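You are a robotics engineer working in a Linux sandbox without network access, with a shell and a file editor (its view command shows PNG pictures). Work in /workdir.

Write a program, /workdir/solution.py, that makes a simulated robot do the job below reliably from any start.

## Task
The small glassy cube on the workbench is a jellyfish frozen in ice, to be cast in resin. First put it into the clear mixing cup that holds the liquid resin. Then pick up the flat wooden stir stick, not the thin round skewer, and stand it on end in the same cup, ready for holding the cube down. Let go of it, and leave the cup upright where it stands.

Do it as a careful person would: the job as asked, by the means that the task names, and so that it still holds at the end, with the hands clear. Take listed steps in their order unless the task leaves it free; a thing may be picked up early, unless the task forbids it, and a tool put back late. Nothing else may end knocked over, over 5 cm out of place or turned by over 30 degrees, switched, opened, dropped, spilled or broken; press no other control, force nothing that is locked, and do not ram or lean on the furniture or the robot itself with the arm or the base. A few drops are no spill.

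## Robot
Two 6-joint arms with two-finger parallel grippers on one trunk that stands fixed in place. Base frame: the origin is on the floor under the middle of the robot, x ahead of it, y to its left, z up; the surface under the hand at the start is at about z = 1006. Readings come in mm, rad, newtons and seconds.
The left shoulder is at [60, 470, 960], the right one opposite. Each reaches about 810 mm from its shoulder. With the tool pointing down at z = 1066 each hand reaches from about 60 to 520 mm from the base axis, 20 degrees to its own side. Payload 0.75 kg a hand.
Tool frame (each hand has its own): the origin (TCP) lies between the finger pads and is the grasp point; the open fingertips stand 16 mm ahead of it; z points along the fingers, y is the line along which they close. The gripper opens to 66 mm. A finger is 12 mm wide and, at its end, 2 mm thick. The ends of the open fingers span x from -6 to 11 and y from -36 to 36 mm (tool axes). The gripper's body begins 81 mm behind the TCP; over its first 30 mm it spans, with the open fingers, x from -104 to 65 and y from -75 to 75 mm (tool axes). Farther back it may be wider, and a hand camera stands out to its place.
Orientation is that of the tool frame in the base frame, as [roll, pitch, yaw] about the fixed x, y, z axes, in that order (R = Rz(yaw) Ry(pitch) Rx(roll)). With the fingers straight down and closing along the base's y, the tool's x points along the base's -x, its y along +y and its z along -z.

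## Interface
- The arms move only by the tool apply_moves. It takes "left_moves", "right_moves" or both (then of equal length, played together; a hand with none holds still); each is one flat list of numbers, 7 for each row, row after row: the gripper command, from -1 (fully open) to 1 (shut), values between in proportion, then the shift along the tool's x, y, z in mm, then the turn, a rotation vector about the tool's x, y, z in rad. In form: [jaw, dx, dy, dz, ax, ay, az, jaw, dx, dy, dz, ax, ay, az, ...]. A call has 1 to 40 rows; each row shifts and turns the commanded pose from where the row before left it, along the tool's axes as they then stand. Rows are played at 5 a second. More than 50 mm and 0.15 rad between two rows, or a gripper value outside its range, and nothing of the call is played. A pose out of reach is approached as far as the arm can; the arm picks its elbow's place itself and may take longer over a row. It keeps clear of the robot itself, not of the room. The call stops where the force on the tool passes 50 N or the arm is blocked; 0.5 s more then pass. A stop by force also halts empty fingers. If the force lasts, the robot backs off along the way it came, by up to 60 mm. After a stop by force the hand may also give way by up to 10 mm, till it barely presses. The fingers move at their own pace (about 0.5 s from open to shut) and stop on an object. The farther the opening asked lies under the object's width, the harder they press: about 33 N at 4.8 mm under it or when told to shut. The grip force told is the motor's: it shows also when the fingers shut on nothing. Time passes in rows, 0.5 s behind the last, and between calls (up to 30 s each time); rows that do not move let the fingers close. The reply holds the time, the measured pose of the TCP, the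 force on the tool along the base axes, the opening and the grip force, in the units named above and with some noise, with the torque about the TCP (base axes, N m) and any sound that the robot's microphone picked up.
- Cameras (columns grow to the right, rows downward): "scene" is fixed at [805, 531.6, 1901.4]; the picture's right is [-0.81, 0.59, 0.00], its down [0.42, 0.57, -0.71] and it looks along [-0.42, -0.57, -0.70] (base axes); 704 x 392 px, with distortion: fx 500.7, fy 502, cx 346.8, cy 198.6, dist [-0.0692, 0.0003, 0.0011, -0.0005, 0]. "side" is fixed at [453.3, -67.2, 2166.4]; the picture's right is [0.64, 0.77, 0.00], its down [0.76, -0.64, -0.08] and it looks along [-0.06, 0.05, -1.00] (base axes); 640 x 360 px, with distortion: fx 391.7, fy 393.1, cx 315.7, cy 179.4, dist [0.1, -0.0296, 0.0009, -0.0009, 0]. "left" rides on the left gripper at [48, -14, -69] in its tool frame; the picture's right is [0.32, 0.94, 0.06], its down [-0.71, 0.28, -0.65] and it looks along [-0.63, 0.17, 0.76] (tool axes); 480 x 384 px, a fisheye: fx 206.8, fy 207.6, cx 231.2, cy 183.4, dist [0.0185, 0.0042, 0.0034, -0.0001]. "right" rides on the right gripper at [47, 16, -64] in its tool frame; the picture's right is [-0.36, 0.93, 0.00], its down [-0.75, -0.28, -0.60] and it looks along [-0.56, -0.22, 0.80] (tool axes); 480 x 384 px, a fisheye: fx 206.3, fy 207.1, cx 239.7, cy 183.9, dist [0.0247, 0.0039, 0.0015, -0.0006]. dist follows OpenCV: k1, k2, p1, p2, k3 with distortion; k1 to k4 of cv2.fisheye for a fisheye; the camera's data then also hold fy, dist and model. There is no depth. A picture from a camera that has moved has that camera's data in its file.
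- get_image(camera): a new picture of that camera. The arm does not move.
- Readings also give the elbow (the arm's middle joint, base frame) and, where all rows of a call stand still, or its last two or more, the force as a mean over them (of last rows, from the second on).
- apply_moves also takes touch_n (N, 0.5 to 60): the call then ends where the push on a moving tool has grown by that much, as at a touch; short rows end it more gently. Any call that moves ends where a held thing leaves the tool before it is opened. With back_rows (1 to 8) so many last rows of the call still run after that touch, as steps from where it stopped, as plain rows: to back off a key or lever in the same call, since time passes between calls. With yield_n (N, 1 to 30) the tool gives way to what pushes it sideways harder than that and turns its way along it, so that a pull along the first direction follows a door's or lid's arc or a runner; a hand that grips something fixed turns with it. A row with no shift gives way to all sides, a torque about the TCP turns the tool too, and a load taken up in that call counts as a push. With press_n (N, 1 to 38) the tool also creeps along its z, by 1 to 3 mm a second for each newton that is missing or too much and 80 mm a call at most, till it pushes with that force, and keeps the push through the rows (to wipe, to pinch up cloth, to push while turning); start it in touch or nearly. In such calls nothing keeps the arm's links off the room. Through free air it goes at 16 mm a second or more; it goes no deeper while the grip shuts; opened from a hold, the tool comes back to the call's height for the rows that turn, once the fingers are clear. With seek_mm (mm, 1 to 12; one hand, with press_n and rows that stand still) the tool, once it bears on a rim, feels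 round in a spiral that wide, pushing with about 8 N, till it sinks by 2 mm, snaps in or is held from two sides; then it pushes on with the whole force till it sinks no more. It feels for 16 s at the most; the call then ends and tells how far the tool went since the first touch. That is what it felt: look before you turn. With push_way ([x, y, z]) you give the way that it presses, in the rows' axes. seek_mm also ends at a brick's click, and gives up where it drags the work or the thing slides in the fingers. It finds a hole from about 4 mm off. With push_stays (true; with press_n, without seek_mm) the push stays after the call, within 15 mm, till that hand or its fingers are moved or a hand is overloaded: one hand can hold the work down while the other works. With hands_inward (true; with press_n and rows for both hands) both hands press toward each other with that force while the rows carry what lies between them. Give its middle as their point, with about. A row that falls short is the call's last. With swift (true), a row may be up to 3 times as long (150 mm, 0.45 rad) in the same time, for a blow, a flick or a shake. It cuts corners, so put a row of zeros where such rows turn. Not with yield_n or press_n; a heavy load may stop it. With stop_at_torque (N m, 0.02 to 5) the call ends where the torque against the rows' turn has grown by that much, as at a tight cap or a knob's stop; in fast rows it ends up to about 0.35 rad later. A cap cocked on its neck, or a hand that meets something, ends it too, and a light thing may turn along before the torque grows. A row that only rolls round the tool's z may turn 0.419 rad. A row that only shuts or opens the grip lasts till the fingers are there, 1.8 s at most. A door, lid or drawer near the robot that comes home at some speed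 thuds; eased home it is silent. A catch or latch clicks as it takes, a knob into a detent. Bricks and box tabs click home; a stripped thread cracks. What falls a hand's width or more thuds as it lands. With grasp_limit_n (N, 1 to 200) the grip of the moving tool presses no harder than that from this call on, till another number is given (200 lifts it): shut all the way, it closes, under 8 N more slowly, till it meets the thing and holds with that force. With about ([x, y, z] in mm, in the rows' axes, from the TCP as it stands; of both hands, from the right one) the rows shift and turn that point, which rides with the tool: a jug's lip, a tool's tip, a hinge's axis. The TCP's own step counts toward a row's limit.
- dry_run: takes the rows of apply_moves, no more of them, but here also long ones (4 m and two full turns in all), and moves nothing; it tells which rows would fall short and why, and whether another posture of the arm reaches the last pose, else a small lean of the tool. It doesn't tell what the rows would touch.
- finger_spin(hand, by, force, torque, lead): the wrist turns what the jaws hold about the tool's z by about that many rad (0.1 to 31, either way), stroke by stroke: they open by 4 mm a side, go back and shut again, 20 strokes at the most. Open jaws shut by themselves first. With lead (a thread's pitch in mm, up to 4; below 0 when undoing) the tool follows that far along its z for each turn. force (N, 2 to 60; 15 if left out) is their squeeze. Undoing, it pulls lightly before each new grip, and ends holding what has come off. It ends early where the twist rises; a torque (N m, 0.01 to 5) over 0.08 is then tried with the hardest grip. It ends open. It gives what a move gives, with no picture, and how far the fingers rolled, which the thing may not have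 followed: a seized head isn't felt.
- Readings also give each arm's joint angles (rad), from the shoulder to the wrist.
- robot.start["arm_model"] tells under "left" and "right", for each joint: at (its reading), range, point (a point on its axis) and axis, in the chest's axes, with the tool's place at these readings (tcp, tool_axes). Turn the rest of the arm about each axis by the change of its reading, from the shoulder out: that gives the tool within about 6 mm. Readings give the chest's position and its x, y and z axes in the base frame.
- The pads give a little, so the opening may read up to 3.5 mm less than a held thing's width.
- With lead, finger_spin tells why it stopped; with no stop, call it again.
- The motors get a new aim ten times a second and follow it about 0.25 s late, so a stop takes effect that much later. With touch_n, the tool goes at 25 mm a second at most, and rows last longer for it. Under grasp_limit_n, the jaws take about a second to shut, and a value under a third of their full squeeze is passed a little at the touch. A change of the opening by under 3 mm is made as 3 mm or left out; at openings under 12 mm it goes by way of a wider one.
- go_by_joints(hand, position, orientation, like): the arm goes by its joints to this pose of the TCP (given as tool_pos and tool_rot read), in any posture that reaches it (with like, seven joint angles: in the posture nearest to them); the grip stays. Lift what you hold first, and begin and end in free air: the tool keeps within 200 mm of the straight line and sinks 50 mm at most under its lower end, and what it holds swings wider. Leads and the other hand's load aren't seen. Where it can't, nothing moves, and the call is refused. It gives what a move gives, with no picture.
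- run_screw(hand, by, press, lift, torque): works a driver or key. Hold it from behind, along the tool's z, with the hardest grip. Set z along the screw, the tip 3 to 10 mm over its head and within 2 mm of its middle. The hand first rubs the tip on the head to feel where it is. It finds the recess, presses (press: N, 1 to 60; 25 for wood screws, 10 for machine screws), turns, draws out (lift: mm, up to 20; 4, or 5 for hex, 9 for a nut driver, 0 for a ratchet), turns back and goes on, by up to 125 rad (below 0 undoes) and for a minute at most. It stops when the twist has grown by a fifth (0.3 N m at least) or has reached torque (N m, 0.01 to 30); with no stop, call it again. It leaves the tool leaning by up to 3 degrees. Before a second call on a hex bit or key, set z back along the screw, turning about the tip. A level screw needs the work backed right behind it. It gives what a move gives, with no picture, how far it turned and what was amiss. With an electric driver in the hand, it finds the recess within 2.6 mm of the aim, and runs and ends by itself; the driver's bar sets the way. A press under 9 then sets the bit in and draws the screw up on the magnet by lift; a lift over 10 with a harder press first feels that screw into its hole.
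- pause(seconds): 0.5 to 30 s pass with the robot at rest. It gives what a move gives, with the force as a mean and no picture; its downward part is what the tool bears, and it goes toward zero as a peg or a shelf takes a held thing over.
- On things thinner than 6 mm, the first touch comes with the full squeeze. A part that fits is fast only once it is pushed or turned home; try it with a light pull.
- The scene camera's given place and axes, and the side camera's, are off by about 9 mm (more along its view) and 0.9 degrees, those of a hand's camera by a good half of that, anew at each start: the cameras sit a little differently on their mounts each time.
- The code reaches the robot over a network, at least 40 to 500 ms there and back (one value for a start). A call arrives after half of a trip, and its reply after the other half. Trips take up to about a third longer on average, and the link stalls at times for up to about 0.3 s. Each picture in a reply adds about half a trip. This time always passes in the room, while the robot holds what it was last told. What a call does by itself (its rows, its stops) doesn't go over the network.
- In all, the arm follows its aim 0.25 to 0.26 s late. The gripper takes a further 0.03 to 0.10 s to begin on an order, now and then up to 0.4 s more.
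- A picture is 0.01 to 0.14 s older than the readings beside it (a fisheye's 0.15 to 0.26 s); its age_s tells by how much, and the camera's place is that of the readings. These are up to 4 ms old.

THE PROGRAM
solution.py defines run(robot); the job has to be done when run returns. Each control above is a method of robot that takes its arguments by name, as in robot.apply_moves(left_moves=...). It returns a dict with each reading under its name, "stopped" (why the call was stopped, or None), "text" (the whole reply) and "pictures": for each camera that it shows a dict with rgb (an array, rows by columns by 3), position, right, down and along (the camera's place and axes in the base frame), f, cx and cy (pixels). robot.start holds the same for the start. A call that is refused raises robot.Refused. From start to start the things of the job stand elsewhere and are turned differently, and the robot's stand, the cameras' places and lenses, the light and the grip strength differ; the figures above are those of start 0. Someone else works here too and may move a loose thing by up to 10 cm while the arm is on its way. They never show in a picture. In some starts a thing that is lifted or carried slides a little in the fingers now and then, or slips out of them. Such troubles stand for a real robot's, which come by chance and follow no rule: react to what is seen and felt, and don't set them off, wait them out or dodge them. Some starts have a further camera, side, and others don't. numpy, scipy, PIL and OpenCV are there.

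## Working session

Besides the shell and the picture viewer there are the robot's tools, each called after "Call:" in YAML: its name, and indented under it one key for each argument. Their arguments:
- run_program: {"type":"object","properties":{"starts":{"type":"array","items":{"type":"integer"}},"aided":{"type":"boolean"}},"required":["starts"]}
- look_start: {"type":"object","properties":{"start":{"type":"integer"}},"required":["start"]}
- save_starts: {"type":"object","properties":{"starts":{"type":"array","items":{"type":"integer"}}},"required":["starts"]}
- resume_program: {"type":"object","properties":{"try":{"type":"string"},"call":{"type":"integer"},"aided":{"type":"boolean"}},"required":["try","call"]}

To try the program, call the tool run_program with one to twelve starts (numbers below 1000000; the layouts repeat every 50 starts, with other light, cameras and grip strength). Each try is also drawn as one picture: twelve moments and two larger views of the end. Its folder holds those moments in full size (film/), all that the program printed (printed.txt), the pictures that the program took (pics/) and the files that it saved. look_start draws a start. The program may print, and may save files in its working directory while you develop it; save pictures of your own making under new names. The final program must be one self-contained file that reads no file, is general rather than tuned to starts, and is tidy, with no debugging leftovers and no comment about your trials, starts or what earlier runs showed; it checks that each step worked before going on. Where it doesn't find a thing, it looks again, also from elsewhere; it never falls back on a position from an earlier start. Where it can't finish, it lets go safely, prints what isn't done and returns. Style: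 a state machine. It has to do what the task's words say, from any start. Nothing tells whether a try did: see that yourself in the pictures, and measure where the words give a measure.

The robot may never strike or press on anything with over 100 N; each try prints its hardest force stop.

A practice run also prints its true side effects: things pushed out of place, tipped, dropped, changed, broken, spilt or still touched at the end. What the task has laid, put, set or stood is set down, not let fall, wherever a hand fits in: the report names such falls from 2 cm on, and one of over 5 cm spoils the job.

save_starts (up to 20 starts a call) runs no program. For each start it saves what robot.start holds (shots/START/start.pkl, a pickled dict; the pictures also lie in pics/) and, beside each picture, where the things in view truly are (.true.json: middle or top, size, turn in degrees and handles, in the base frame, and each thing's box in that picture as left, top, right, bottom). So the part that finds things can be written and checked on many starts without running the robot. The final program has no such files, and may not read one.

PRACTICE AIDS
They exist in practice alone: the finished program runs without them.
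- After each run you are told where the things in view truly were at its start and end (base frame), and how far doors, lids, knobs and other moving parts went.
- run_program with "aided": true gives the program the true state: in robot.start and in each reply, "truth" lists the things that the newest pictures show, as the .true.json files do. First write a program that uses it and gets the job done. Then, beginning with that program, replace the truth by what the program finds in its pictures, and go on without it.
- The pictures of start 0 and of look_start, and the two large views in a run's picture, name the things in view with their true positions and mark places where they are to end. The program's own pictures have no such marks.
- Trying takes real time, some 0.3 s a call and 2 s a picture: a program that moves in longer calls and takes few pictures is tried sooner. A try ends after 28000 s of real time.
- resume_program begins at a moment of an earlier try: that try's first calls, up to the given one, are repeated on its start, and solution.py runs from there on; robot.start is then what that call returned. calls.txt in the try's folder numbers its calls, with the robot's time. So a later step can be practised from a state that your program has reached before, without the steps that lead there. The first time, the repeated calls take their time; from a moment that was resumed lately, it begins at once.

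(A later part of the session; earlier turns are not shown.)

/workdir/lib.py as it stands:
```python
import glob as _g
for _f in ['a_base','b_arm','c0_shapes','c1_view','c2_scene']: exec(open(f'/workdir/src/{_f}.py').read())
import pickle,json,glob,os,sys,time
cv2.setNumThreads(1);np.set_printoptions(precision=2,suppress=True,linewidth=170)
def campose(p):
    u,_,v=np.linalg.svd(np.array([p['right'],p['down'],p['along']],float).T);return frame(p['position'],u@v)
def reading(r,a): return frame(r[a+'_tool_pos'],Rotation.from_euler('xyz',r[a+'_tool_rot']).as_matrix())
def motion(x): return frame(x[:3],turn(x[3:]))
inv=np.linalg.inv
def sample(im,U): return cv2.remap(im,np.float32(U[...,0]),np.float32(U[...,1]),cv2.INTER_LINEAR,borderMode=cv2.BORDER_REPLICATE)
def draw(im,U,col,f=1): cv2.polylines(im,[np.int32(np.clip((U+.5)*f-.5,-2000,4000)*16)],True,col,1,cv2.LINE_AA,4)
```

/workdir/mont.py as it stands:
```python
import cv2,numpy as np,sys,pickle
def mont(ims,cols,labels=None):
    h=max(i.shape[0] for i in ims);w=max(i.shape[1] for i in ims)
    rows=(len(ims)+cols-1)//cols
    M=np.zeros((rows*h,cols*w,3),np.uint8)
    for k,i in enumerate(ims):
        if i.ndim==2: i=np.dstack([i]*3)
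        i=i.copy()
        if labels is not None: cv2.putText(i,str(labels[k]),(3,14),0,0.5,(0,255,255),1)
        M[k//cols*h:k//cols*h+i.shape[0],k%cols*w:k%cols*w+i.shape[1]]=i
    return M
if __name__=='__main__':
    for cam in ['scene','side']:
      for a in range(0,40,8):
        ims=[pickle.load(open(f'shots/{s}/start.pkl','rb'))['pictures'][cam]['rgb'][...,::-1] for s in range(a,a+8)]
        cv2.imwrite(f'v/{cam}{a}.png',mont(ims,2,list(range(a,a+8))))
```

View /workdir/v/a.png

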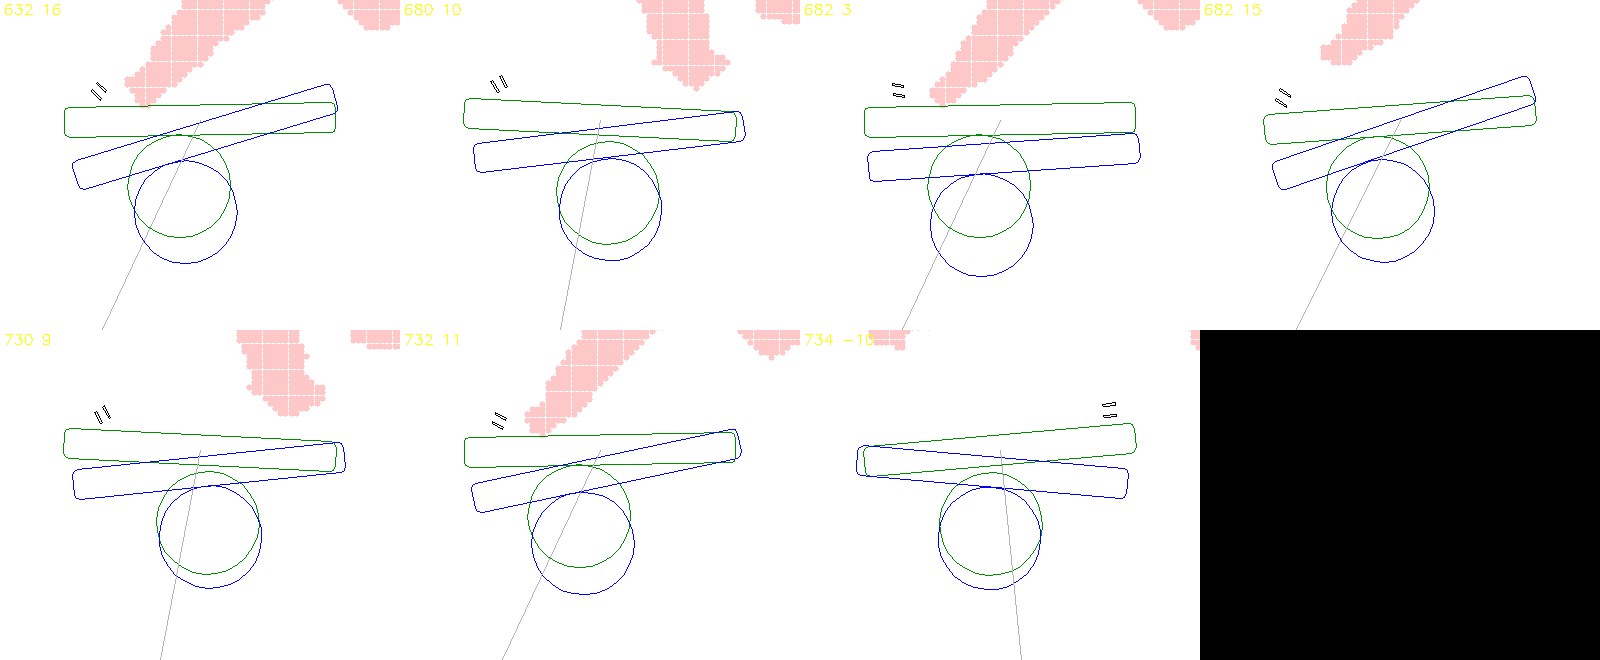

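```bash
cd /workdir && ls && wc -l src/*.py src_bak5/*.py && diff -r src src_bak5 | head -600
```

```text
build.py
clut.py
data
ed.py
env.sh
fing.pkl
fing1.py
fing2.py
fing3.py
fits
fitstart.log
fitstart.py
fixedcams.pkl
fixedcams_old.pkl
geo.py
herr.py
herr2.py
herr3.py
label.py
lay.py
layouts.pkl
lib.py
mont.py
mounts.pkl
moved.py
net.py
nets
ortho.py
outs.sh
pack0.py
pics
pl.py
plantest.py
recs.py
relabel.log
relabel.py
relabel2.log
relabel3.log
replay.pkl
replay.py
repsum.py
runs
scenes.pkl
shape0.py
shapes.py
shots
sol_dev.py
solution.py
src
src_bak1
src_bak2
src_bak3
src_bak4
src_bak5
src_drag
start0
still.py
summ.py
tl.py
train.py
train1.log
train2.log
train3.log
v
vlog.py
vnet.py
vplan.py
vroom.py
vsweep.py
when.py
   129 src/a_base.py
   203 src/b_arm.py
    38 src/c0_shapes.py
   164 src/c1_view.py
   430 src/c2_scene.py
   396 src/d_plan.py
   369 src/e_job.py
    64 src/kin0.py
   132 src/t_collect.py
   104 src/t_log.py
    27 src/t_truth.py
   124 src_bak5/a_base.py
   197 src_bak5/b_arm.py
    38 src_bak5/c0_shapes.py
   164 src_bak5/c1_view.py
   430 src_bak5/c2_scene.py
   360 src_bak5/d_plan.py
   368 src_bak5/e_job.py
    64 src_bak5/kin0.py
   132 src_bak5/t_collect.py
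   102 src_bak5/t_log.py
    27 src_bak5/t_truth.py
  4062 total
diff -r src/a_base.py src_bak5/a_base.py
77,81d76
< def swung(pose, rotvec, pivot):
<     """The pose after a turn about a point."""
<     return frame(pivot, turn(rotvec)) @ shifted(pose, -pivot)
< 
< 
diff -r src/b_arm.py src_bak5/b_arm.py
180,185d179
<     def wipe(self, poses):
<         """Move along the bench by the steps between these poses, keeping up a light push on it."""
<         for last, pose in zip([poses[0], *poses], poses):
<             relief = np.clip((self.support - 0.8 * FRICTION) / 2, -3, 3)
<             self.straight(shifted(displaced(self.aim, motion_between(last, pose)), relief * UP), 4)
< 
diff -r src/d_plan.py src_bak5/d_plan.py
5d4
< Push = namedtuple("Push", "cost arm spot stroke angle outward")   # of the fingertips on an end of the stick
9d7
< SWEEP_OPENING = 7.0    # how far apart they stand to push it
51,56d48
<     def hand_gap(self, pose, hand, target):
<         """The room round a hand that comes down to this pose; only its fingers may near the bench."""
<         points = transform(pose, hand)
<         return min(self.gap(np.vstack([points, points + 30 * UP]), target),
<                    points[hand[:, 2] < -30, 2].min() - self.scene.bench - 8)
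< 
62,64c54,57
<             leaning = swung(pose, angle * axis, centre)
<             if arm.joints_for(leaning, margin) is not None:
<                 return leaning
---
>             axes = turn(angle * axis) @ pose[:3, :3]
>             swung = frame(centre - axes @ pivot, axes)
>             if arm.joints_for(swung, margin) is not None:
>                 return swung
218c211,214
<             gap = self.hand_gap(grasp.pose, arm.hand_points(grasp.opening), name)
---
>             hand = arm.hand_points(grasp.opening)
>             points = transform(grasp.pose, hand)
>             gap = min(self.gap(np.vstack([points, points + 30 * UP]), name),
>                       points[hand[:, 2] < -30, 2].min() - self.scene.bench - 8)
314,324c310,311
<     def swing_cost(self, arm, way):
<         """How much the stick brushes along these poses, and how hard it is to grip at the last."""
<         gaps = [self.gap(self.thing_points("stick", pose), "stick") for pose in way]
<         brushing = 3 * max(min(gaps[0], 5) - min(gaps), 0)
<         if grasps := self.grasps(arm, "stick", way[-1], 2.0):
<             return brushing + grasps[0].cost
<         wrists = transform(way[-1], ring(self.scene.size("stick")[0], 0, 2))
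<         return brushing + np.linalg.norm(wrists - arm.shoulder, axis=1).min()
< 
<     def pushes(self, arm):
<         """Strokes against an edge of the stick that swing it round on the bench."""
---
>     def stick_sweep(self):
>         """An arm, and two poses between which its shut fingertips swing an end of the stick into reach."""
326,358c313,329
<         middle = pose[:3, 3]
<         for end, sense, angle in itertools.product((-1, 1), (-1, 1), (0.35, 0.45, 0.6)):
<             along, swing = end * level(heading_of(pose[:, 0])), sense * angle * UP
<             across = sense * np.cross(UP, along)
<             # Pushed at one end, the stick turns about the other, unless something holds its middle.
<             held = self.gap(middle + np.outer([1, 1.5], width * across), "stick") < 0
<             pivot = middle if held else middle - 0.45 * length * along
<             cost = self.swing_cost(arm, [swung(pose, part * swing, pivot) for part in np.linspace(0, 1, 7)])
<             cost += 30 * angle + 20 * held
<             for inset in (16, 26):
<                 contact = middle + (length / 2 - inset) * along
<                 spot = contact - (width / 2 + 12) * across
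<                 stroke = swung(frame(contact), swing, pivot)[:3, 3] - contact + 8 * across
<                 yield Push(cost + 0.3 * inset, arm, spot, stroke, sense * angle, along)
< 
<     def sweeps(self, push):
<         """The hand's poses for a push, with their cost. Where there is room, it turns with the stick."""
<         arm, hand = push.arm, push.arm.hand_points(SWEEP_OPENING)
<         parts = np.linspace(0, 1, int(np.linalg.norm(push.stroke) / 8) + 2)
<         for turning, lean, roll in itertools.product((1, 0.5, 0), np.arange(6) / 10, np.arange(-13, 14) / 5):
<             axes = tool_axes(heading_of(push.spot - arm.shoulder), 0.2) @ turn(roll * UP)
<             axes = turn(lean * np.cross(UP, push.outward)) @ axes
<             motion = np.r_[push.stroke, turning * push.angle * UP]
<             tips = frame(push.spot, axes)
<             for step in (motion, -motion):
<                 pose = self.within_reach(arm, displaced(tips, step) @ frame(-FINGERTIP), FINGERTIP, 1.5)
<                 if pose is None:
<                     break
<                 tips = pose @ frame(FINGERTIP)
<             else:
<                 tips = shifted(tips, (self.scene.bench - transform(pose, hand)[:, 2].min()) * UP)
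<                 poses = [displaced(tips, part * motion) @ frame(-FINGERTIP) for part in parts]
<                 gap = min(self.hand_gap(poses[i], hand, "stick") for i in (0, len(poses) // 2, -1))
---
>         options = []
>         for arm, end, angle in itertools.product(self.arms.values(), (-1, 1), (0.3, 0.45)):
>             along = end * level(heading_of(pose[:, 0]))
>             sense = np.sign(np.cross(UP, along) @ (arm.shoulder - pose[:3, 3]))
>             pull = sense * np.cross(UP, along)
>             after = self.grasps(arm, "stick", displaced(pose, np.r_[0, 0, 0, sense * angle * UP]), 2.0)
>             hand = arm.hand_points(0)
>             for inset, lean, roll in itertools.product((16, 26), (0, 0.2, 0.4), (-2.1, -1.1, 1.1, 2.1)):
>                 spot = pose[:3, 3] + (length / 2 - inset) * along - (width / 2 + 12) * pull
>                 axes = turn(lean * np.cross(UP, along)) @ tool_axes(heading_of(-pull), 0.2) @ turn(roll * UP)
>                 first = self.within_reach(arm, frame(spot - axes @ FINGERTIP, axes), FINGERTIP, 1.5)
>                 if first is None:
>                     continue
>                 first = shifted(first, (self.scene.bench - transform(first, hand)[:, 2].min()) * UP)
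>                 last = shifted(first, (10 + (length / 2 - inset) * np.tan(angle)) * pull)
>                 gap = min(self.gap(transform(first, hand), "stick"), self.gap(transform(last, hand), "stick"),
>                           transform(first, hand[hand[:, 2] < -30])[:, 2].min() - self.scene.bench)
360,368c331,332
<                     crowding = 2.0 * max(16 - gap, 0) + 6.0 * max(8 - gap, 0)
<                     yield push.cost + crowding + 20 * (2 + pose[2, 2] - turning) + abs(roll), arm, poses
< 
<     def stick_sweep(self):
<         """An arm, and its poses as the fingertips swing the stick round into reach."""
<         pushes, options = itertools.chain(*map(self.pushes, self.arms.values())), []
<         for push in sorted(pushes, key=lambda push: push.cost):
<             if not options or push.cost < cheapest(options)[0]:
<                 options += self.sweeps(push)
---
>                     cost = (after[0].cost if after else 100) + 30 * angle + 3 * max(14 - gap, 0)
>                     options.append((cost - 0.2 * inset - 20 * abs(first[2, 2]) + abs(roll), arm, first, last))
diff -r src/e_job.py src_bak5/e_job.py
213,215c213,215
<         """Swing the stick round into reach with the fingertips."""
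<         arm, poses = self.planner.stick_sweep()
<         planned = self.scene.pose("stick")
---
>         """Swing an end of the stick into reach with the fingertips."""
>         arm, first, last = self.planner.stick_sweep()
>         planned, stroke = self.scene.pose("stick"), (last - first)[:3, 3]
217,219c217,219
<         arm.open_to(SWEEP_OPENING)
<         self.go_above(poses[0])
<         for height in (*self.HOVER_HEIGHTS["stick"], 0):
---
>         arm.open_to(7)
>         self.go_above(first)
>         for height in (30, 0):
223c223
<             start = self.scene.pose("stick") @ np.linalg.solve(planned, poses[0])
---
>             start = self.scene.pose("stick") @ np.linalg.solve(planned, first)
227,229c227,228
<         arm.wipe(poses)
<         arm.nudge((poses[-2] - poses[-1])[:3, 3])
<         arm.nudge(40 * UP)
---
>         arm.nudge(stroke, 5)
>         arm.nudge(40 * UP - 0.2 * stroke)
diff -r src/t_log.py src_bak5/t_log.py
57,58d56
< wrap(Planner,'stick_sweep',lambda s,r:print('    sweep',r[0].name,'tilt',deg(r[1][0]),'at',transform(np.linalg.solve(s.scene.pose('stick'),r[1][0]),FINGERTIP),'by',motion_between(r[1][0],r[1][-1])*[1,1,1,57,57,57]))
< wrap(Arm,'straight',lambda s,r,d,step=0:s.robot.tag=='sweep' and print('      at',transform(s.pose,FINGERTIP),round(57*heading_of(s.pose[:,1])),round(s.support)))
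```

```bash
cd /workdir; cat build.py; cat env.sh; cat when.py; cat vsweep.py
```

```text
"""python build.py NET [dev [OPT-dict]] -> solution.py"""
import sys,pickle,zlib,base64,textwrap,numpy as np
def weights(net):
    P=pickle.load(open(net,'rb'));b=b''
    for W,B in zip(P[::2],P[1::2]):
        s=np.maximum(abs(W).max(0),1e-9)/127;b+=s.astype('<f4').tobytes()+B.astype('<f4').tobytes()+np.round(W/s).astype('i1').tobytes()
    return base64.b64encode(zlib.compress(b,9)).decode()
if __name__=='__main__':
    s=''.join(open(f'src/{f}.py').read() for f in['a_base','b_arm','c0_shapes','c1_view','c2_scene','d_plan','e_job']);w=weights(sys.argv[1])
    s+='\n\n# The network, layer by layer: each output\'s scale and bias (float32), then the kernel (int8).\nWEIGHTS = """\n'+'\n'.join(w[i:i+112] for i in range(0,len(w),112))+'\n"""\n'
    if 'dev' in sys.argv: s+='OPT='+(sys.argv[3] if len(sys.argv)>3 else '{}')+open('src/t_log.py').read()
    open('solution.py','w').write(s);compile(s,'solution.py','exec');print(len(s))
export OPENBLAS_NUM_THREADS=1 MALLOC_MMAP_THRESHOLD_=100000000 MALLOC_TRIM_THRESHOLD_=200000000
"""when.py RUNS... : at which looks things other than cube/stick moved"""
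import pickle,sys,numpy as np
for d in sys.argv[1:]:
    L=pickle.load(open(d+'/log.pkl','rb'));last={}
    for i,l in enumerate(L):
        for t in l['truth'] or []:
            n=t['name']
            if n in('jellyfish ice cube','stir stick','sanding block') or 'size' not in t: continue
            v=np.r_[t['centre'],t['yaw']]
            if n in last and 0<abs(v-last[n][0]).max()<90: print(d[5:],n,last[n][1:],'->',(i,l['tag']),v-last[n][0])
            last[n]=(v,i,l['tag'])
"""vsweep.py RUNS: top view of each sweep (truth before/after, fingertip at start)"""
from lib import *
from mont import mont
ims=[];tt=[]
for d in sys.argv[1:]:
    L=pickle.load(open(d+'/log.pkl','rb'));cur={};E=[]
    for l in L:
        for t in l['truth'] or []: cur[t['name']]=t
        if 'est' in l: E.append((l,dict(cur)))
    for (a,A),(b,B),(c,_) in zip(E,E[1:],E[2:]):
        if a['tag']==b['tag']=='sweep' and c['tag']!='sweep':
            o=np.array(A['stir stick']['centre'][:2]);im=np.full((330,400,3),255,'u1');px=lambda p:np.int32((-(np.atleast_2d(p)[:,:2]-o)*1.3)[:,::-1]+[200,120])
            e=a['est'];arm='left' if o[1]>0 else 'right';sh=np.array([60,470*np.sign(o[1])]);g=level_grid((120,-870),(910,870),4)
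            m=np.unpackbits(e['room']['low'])[:g[...,0].size].reshape(g.shape[:2])>0
            for p in px(g[m]): cv2.circle(im,tuple(map(int,p)),3,(200,200,255),-1)
            for T,col in((A,(0,140,0)),(B,(255,0,0))):
                for n,N in(('stick','stir stick'),('tin','stick tin')):
                    if N in T: t=T[N];cv2.polylines(im,[cv2.convexHull(px(transform(frame(t['centre'],turn(np.radians(t['yaw'])*UP)),SHAPES[n]*t['size'])))],True,col)
            off=e['pose']['stick'][:3,3]-A['stir stick']['centre']
            for s in(1,-1): cv2.polylines(im,[cv2.convexHull(px(transform(e['hand'][arm],finger_wedge(7,s)[:4])-off))],True,(0,0,0))
            cv2.line(im,tuple(map(int,px(o)[0])),tuple(map(int,px(sh)[0])),(180,180,180))
            ims.append(im);tt.append(f"{d[-3:]} {B['stir stick']['yaw']-A['stir stick']['yaw']:.0f}")
cv2.imwrite('v/a.png',mont(ims,4,tt))
```

```bash
cd /workdir && cat src/a_base.py src/b_arm.py src/c0_shapes.py
```

```text
"""Put the ice cube into the cup of resin, then stand the stir stick in the same cup.

A small segmentation network outlines the things in each picture. A Kalman filter fits
their shapes, the bench's height and the errors of the cameras and hands to these
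outlines. A state machine (class Job) plans, moves and checks each step with that estimate.
Lengths are in mm, angles in rad, and poses are 4 x 4 matrices in the base frame.
"""
import base64
import copy
import enum
import io
import itertools
import zlib
from collections import namedtuple

import cv2
import numpy as np
from scipy import linalg, ndimage
from scipy.spatial.transform import Rotation

UP = np.array([0.0, 0.0, 1.0])
FULL_OPENING = 66.0
PAD_GIVE = 1.3                               # by how much less than its width a held thing reads
FRICTION = 11.0                              # N; the joints' friction reads as less than this
FINGERTIP = np.array([4.3, 0.0, 16.0])       # middle of the fingers' ends, tool frame
FINGERTIP_EDGE = np.array([9.2, 0.0, 16.0])  # their edge on the side of the hand camera


class StepFailed(Exception):
    """A step did not work out; the state machine looks again and starts it anew."""


def cheapest(options):
    """Of tuples that begin with a cost, the one with the least; None if there are none."""
    return min(options, key=lambda option: option[0], default=None)


# ---------------------------------------------------------------- geometry

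def unit(v):
    return v / np.maximum(np.linalg.norm(v, axis=-1, keepdims=True), 1e-9)


def heading_of(v):
    return np.arctan2(v[1], v[0])


def level(heading):
    """The horizontal unit vector with this heading."""
    return np.array([np.cos(heading), np.sin(heading), 0.0])


def turn(rotvec):
    return cv2.Rodrigues(np.array(rotvec, float))[0]


def turn_between(a, b):
    """The rotation vector that takes pose a to pose b, in a's axes."""
    return Rotation.from_matrix(a[:3, :3].T @ b[:3, :3]).as_rotvec()


def separation(a, b):
    """How far apart two poses are; a turn counts by the way it moves a point 100 mm off."""
    return np.linalg.norm((a - b)[:3, 3]) + 100 * np.linalg.norm(turn_between(a, b))


def frame(position, axes=np.eye(3)):
    pose = np.eye(4)
    pose[:3, :3], pose[:3, 3] = axes, position
    return pose


def shifted(pose, shift):
    return frame(pose[:3, 3] + shift, pose[:3, :3])


def swung(pose, rotvec, pivot):
    """The pose after a turn about a point."""
    return frame(pivot, turn(rotvec)) @ shifted(pose, -pivot)


def displaced(pose, motion):
    """The pose after a shift and a turn about its own origin, both given in base axes."""
    return frame(pose[:3, 3] + motion[:3], turn(motion[3:]) @ pose[:3, :3])


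def motion_between(a, b):
    """The motion by which pose a is displaced to pose b."""
    return np.r_[(b - a)[:3, 3], a[:3, :3] @ turn_between(a, b)]


def transform(pose, points):
    return points @ pose[:3, :3].T + pose[:3, 3]


def camera_pose(picture):
    axes = np.transpose([picture["right"], picture["down"], picture["along"]])
    return frame(picture["position"], Rotation.from_matrix(axes).as_matrix())


def tool_axes(heading, tilt):
    """Fingers down, then swung out by tilt toward the heading; the camera is underneath."""
    return turn(heading * UP) @ turn([0, np.pi - tilt, 0])


def eased(count):
    """Fractions of a move: about count even steps, with a gentle start and end."""
    steps = np.r_[0.3, 0.65, np.ones(max(count - 2, 0)), 0.7, 0.35] if count > 1 else np.ones(1)
    return np.cumsum(steps) / steps.sum()


def box_points(low, high, spacing):
    """Points on the surface of a box."""
    axes = [np.linspace(a, b, int(np.ceil((b - a) / spacing)) + 1) for a, b in zip(low, high)]
    grid = np.stack(np.meshgrid(*axes), -1).reshape(-1, 3)
    return grid[((grid == low) | (grid == high)).any(1)]


def level_grid(low, high, spacing):
    """The points of a grid at z = 0, indexed by x and then by y."""
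    x, y = np.mgrid[low[0]:high[0]:spacing, low[1]:high[1]:spacing]
    return np.dstack([x, y, np.zeros(x.shape)])


def distance_to_segment(points, a, b):
    along = np.clip((points - a) @ (b - a) / ((b - a) @ (b - a)), 0, 1)
    return np.linalg.norm(points - a - along[:, None] * (b - a), axis=1)


# ---------------------------------------------------------------- arms

class Arm:
    """One arm: its kinematics, its shape and its moves.

    Poses given to it are true poses. They differ from what the motors read by the
    `offsets` of the joints and by a remaining `error`, a shift and a rotation vector.
    """

    HOUSING = np.vstack([box_points((-27, -75, -103), (30, 75, -75), 20),
                         box_points((-104, -21, -140), (-55, 21, -97), 22),
                         box_points((-35, -35, -230), (35, 35, -125), 35)])
    LEAD_DOWN, LEAD_UP = -0.003, -0.022   # the shoulder sticks while its command leads it by less

    def __init__(self, robot, name):
        self.robot, self.name = robot, name
        start = robot.start
        model = start["arm_model"][name]
        shoulder, elbow, wrist = (np.array(model["point"][i]) for i in (1, 3, 5))
        upper = elbow - shoulder
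        self.shoulder = shoulder + start["chest position"]
        self.side = np.sign(self.shoulder[1])
        self.links = np.linalg.norm([upper, wrist - elbow, model["tcp"] - wrist], axis=1)
        outward = np.cross(model["axis"][1], UP)
        self.crank = np.arctan2(upper @ outward, upper[2]) - model["at"][1]
        self.low, self.high = np.array(model["range"])[[0, 1, 3, 4, 5, 6]].T
        self.low[4] = 0.1   # the wrist stays bent one way, clear of its singularity
        self.offsets, self.error = np.zeros(6), np.zeros(6)
        self.jaw = -1.0
        self.take(start)
        self.aim = self.reading
        self.bracket = np.linalg.solve(self.reading, camera_pose(start["pictures"][name]))

    def take(self, reply):
        """Note the arm's readings."""
        position, angles, self.opening, force, moment = (
            reply[f"{self.name}_{key}"]
            for key in ("tool_pos", "tool_rot", "gripper_width", "wrist_force", "moment"))
        self.reading = frame(position, Rotation.from_euler("xyz", angles).as_matrix())
        self.joints, _ = self.inverse(self.reading)
        self.jacobian = self.slopes(self.joints)
        # The upward push on the hand that would account for the torque at the shoulder.
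        torque = np.r_[force, 1e3 * np.array(moment)] @ self.jacobian[:, 1]
        self.support = torque / min(self.jacobian[2, 1], -100.0)

    # ---- kinematics

    def elbow(self, joints):
        pitch = joints[1] + self.crank
        return self.shoulder + self.links[0] * (np.sin(pitch) * level(joints[0]) + np.cos(pitch) * UP)

    def forward(self, joints):
        forearm = turn(joints[0] * UP) @ turn([0, joints[1] + joints[2], 0])
        axes = forearm @ turn(joints[3] * UP) @ turn([0, joints[4], 0]) @ turn(joints[5] * UP)
        return frame(self.elbow(joints) + self.links[1] * forearm[:, 2] + self.links[2] * axes[:, 2], axes)

    def inverse(self, pose):
        """The joints that give this pose, and how much reach is left there."""
        upper, fore, hand = self.links
        wrist = pose[:3, 3] - hand * pose[:3, 2] - self.shoulder
        spare = upper + fore - np.linalg.norm(wrist)
        span = upper + fore - min(max(spare, 2.0), 500.0)
        pitch = np.arctan2(np.hypot(*wrist[:2]), wrist[2])
        first = pitch - np.arccos((upper ** 2 + span ** 2 - fore ** 2) / (2 * upper * span))
        second = pitch + np.arccos((fore ** 2 + span ** 2 - upper ** 2) / (2 * fore * span))
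        rest = (turn(heading_of(wrist) * UP) @ turn([0, second, 0])).T @ pose[:3, :3]
        return np.array([heading_of(wrist), first - self.crank, second - first + self.crank,
                         heading_of(rest[:, 2]), np.arctan2(np.hypot(*rest[:2, 2]), rest[2, 2]),
                         np.arctan2(rest[2, 1], -rest[2, 0])]), spare

    def slopes(self, joints):
        """How the hand shifts and turns with each joint."""
        pose, elbow = self.forward(joints), self.elbow(joints)
        wrist = pose[:3, 3] - self.links[2] * pose[:3, 2]
        hinge = np.cross(UP, level(joints[0]))
        bend = pose[:3, :3] @ level(np.pi / 2 - joints[5])
        axes = np.array([UP, hinge, hinge, unit(wrist - elbow), bend, pose[:3, 2]])
        levers = pose[:3, 3] - [self.shoulder, self.shoulder, elbow, wrist, wrist, wrist]
        return np.c_[np.cross(axes, levers), axes].T

    def calibrate(self, offsets, pose):
        """Take over the joints' offsets and the true pose that goes with the present reading."""
        self.offsets = offsets
        self.error = motion_between(self.forward(self.joints + offsets), pose)

    def pose_at(self, joints):
        return displaced(self.forward(joints + self.offsets), self.error)

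    @property
    def pose(self):
        return self.pose_at(self.joints)

    def joints_for(self, pose, margin=1.0):
        """The joints' readings at a true pose, or None if it is too near the end of the arm's range."""
        joints, spare = self.inverse(displaced(pose, -self.error))
        joints -= self.offsets
        room = np.minimum(joints - self.low, self.high - joints).min()
        return joints if spare > 3 + 9 * margin and room > 0.02 + 0.07 * margin else None

    def hand_points(self, opening=FULL_OPENING):
        """Points on the hand's surface in the tool frame."""
        back = np.r_[0:65:8, 73, 91]
        edges = np.interp(back, [0, 73], [-0.7, -26.5]), np.interp(back, [0, 73], [9.2, 24.5])
        outside = opening / 2 + np.interp(back, [0, 64, 75], [2, 30, 26.5])
        fingers = [np.c_[x, sign * outside, FINGERTIP[2] - back]
                   for x in (*edges, np.mean(edges, 0)) for sign in (-1, 1)]
        camera = self.bracket[:3, 3] + 12 * unit(box_points(-np.ones(3), np.ones(3), 1))
        return np.vstack([*fingers, self.HOUSING, camera])

    # ---- moves

    def play(self, aims, **options):
        """Send the commanded pose through these poses, a row for each."""
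        for first in range(0, len(aims), 40):
            rows, last = [], self.aim
            for aim in aims[first:first + 40]:
                rows += [self.jaw, *last[:3, :3].T @ (aim - last)[:3, 3], *turn_between(last, aim)]
                last = aim
            reply = self.robot.apply_moves(**{self.name + "_moves": [float(v) for v in rows]}, **options)
            self.take(reply)
            self.aim = self.reading if reply["stopped"] else last
            if reply["stopped"]:
                raise StepFailed(reply["stopped"])

    def straight(self, goal, step):
        """Move the commanded pose to goal along a line, as far as the joints allow."""
        motion = motion_between(self.aim, goal)
        distance, angle = np.linalg.norm(motion.reshape(2, 3), axis=1)
        count = int(max(distance / step, angle / min(step / 120, 0.08))) + 1
        path = [self.inverse(displaced(self.aim, part * motion))[0] for part in eased(count)]
        self.play([self.forward(np.clip(joints, self.low + 0.01, self.high - 0.01)) for joints in path])

    def line(self, pose, step=25.0):
        self.straight(self.forward(self.joints_for(pose, margin=-np.inf)), step)

    def nudge(self, shift, step=8.0):
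        self.straight(shifted(self.aim, shift), step)

    def close_in(self, pose, step=10.0):
        """Move by what still separates the hand from pose, whatever the joints' lag."""
        joints = self.joints_for(pose, margin=-np.inf)
        wanted, lead = np.array([joints[1], self.inverse(self.aim)[0][1]]) - self.joints[1]
        if abs(wanted) > 0.002:
            joints[1] += max(self.LEAD_DOWN - lead, 0) if wanted > 0 else min(self.LEAD_UP - lead, 0)
        goal = self.forward(joints)
        lag = (self.aim - self.reading)[:3, 3]
        lag *= min(1.0, 35.0 / max(np.linalg.norm(lag), 1.0))
        twist = np.clip(turn_between(self.reading, self.aim), -0.05, 0.05)
        self.straight(frame(goal[:3, 3] + lag, goal[:3, :3] @ turn(twist)), step)

    def creep(self, pose):
        """Go to pose along a line in short stages, making up for the joints' lag at each."""
        start = self.pose
        for part in np.linspace(0, 1, int(separation(start, pose) / 18) + 2)[1:]:
            self.close_in(displaced(start, part * motion_between(start, pose)))

    def settle(self, pose, across, height):
        """Correct the hand's place until it is this near to pose."""
        for _ in range(5):
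            miss = (pose - self.pose)[:3, 3]
            askew = np.linalg.norm(turn_between(self.pose, pose))
            if np.hypot(*miss[:2]) < across and abs(miss[2]) < height and askew < across / 60:
                break
            self.close_in(pose)

    def touch_down(self, pose):
        """Lower the hand toward pose in small steps until the bench pushes back, then ease the push."""
        for _ in range(20):
            miss = (pose - self.pose)[:3, 3]
            held_up = (self.reading - self.aim)[2, 3] > 22
            if held_up or self.support > FRICTION * (1.0 if miss[2] > -4 else 1.3):
                break
            self.nudge(np.r_[0.6 * miss[:2] * (miss[2] < -5), min(miss[2] + 10, -3)])
        if abs(self.pose[2, 3] - pose[2, 3]) > 12:
            raise StepFailed(f"the {self.name} hand does not feel the bench where it should be")
        for _ in range(5):
            if self.support > 0.65 * FRICTION:
                self.nudge(2 * UP)

    def wipe(self, poses):
        """Move along the bench by the steps between these poses, keeping up a light push on it."""
        for last, pose in zip([poses[0], *poses], poses):
            relief = np.clip((self.support - 0.8 * FRICTION) / 2, -3, 3)
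            self.straight(shifted(displaced(self.aim, motion_between(last, pose)), relief * UP), 4)

    def lift_off(self):
        """Raise the hand just clear of the bench."""
        start = self.reading[2, 3]
        for _ in range(10):
            if self.reading[2, 3] < start + 1.5:
                self.nudge(3.5 * UP)

    def open_to(self, opening):
        self.jaw = float(np.clip(1 - 2 * opening / FULL_OPENING, -1, 1))
        self.play([self.aim])

    def shut(self):
        """Close with a rising force, so that nothing is flicked away."""
        self.jaw = 1.0
        for force in (4, 7.5, 10, 14, 200):
            self.play([self.aim], grasp_limit_n=force)


# ---------------------------------------------------------------- things

# Usual sizes (length, width, height); the filter finds how far the real ones differ.
USUAL_SIZE = {"cube": np.array([47.0, 47.0, 39.0]), "stick": np.array([205.0, 22.6, 3.4]),
              "cup": np.array([98.0, 98.0, 129.5]), "tin": np.array([77.5, 77.5, 113.0])}
TAPER = {"cup": 0.84, "tin": 1.0}   # foot's width over rim's width
FLOATING_HEIGHT = 0.63              # of the floating cube's middle, as a share of the cup's height
CUP_WALL = 2.0
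CUP_FLOOR = 3.0


def ring(radius, z, count=28):
    angles = np.arange(count) * 2 * np.pi / count
    return np.c_[radius * np.cos(angles), radius * np.sin(angles), np.full(count, z)]


def rounded_box(radii):
    """Corners of a unit box whose edges are rounded by these radii along x, y and z."""
    arc = unit(np.array(list(itertools.product((0, 1), repeat=3))[1:], float))
    corner = np.unique(0.5 - np.array(radii) * (1 - arc), axis=0)
    return np.vstack([corner * signs for signs in itertools.product((-1, 1), repeat=3)])


# The convex bodies that the network outlines, as fractions of their thing's size.
SHAPES = {"cube": rounded_box([0.12, 0.12, 0.085]),
          "stick": rounded_box([0.02, 0.18, 0.0]),
          "cup": np.vstack([ring(0.425, -0.49), ring(0.51, 0.495)]),
          "mouth": ring(0.51, 0.495),
          "tin": np.vstack([ring(0.5, -0.5), ring(0.5, 0.5)])}


def finger_wedge(opening, sign):
    """Corners of the last 40 mm of a finger, in the tool frame."""
    tip = itertools.product((-0.7, 9.2), (0.0, 1.9), [16.0])
    back = itertools.product((-14.8, 17.2), (3.9, 19.3), [-24.0])
    return (np.array([*tip, *back]) + [0, opening / 2, 0]) * [1, sign, 1]
```

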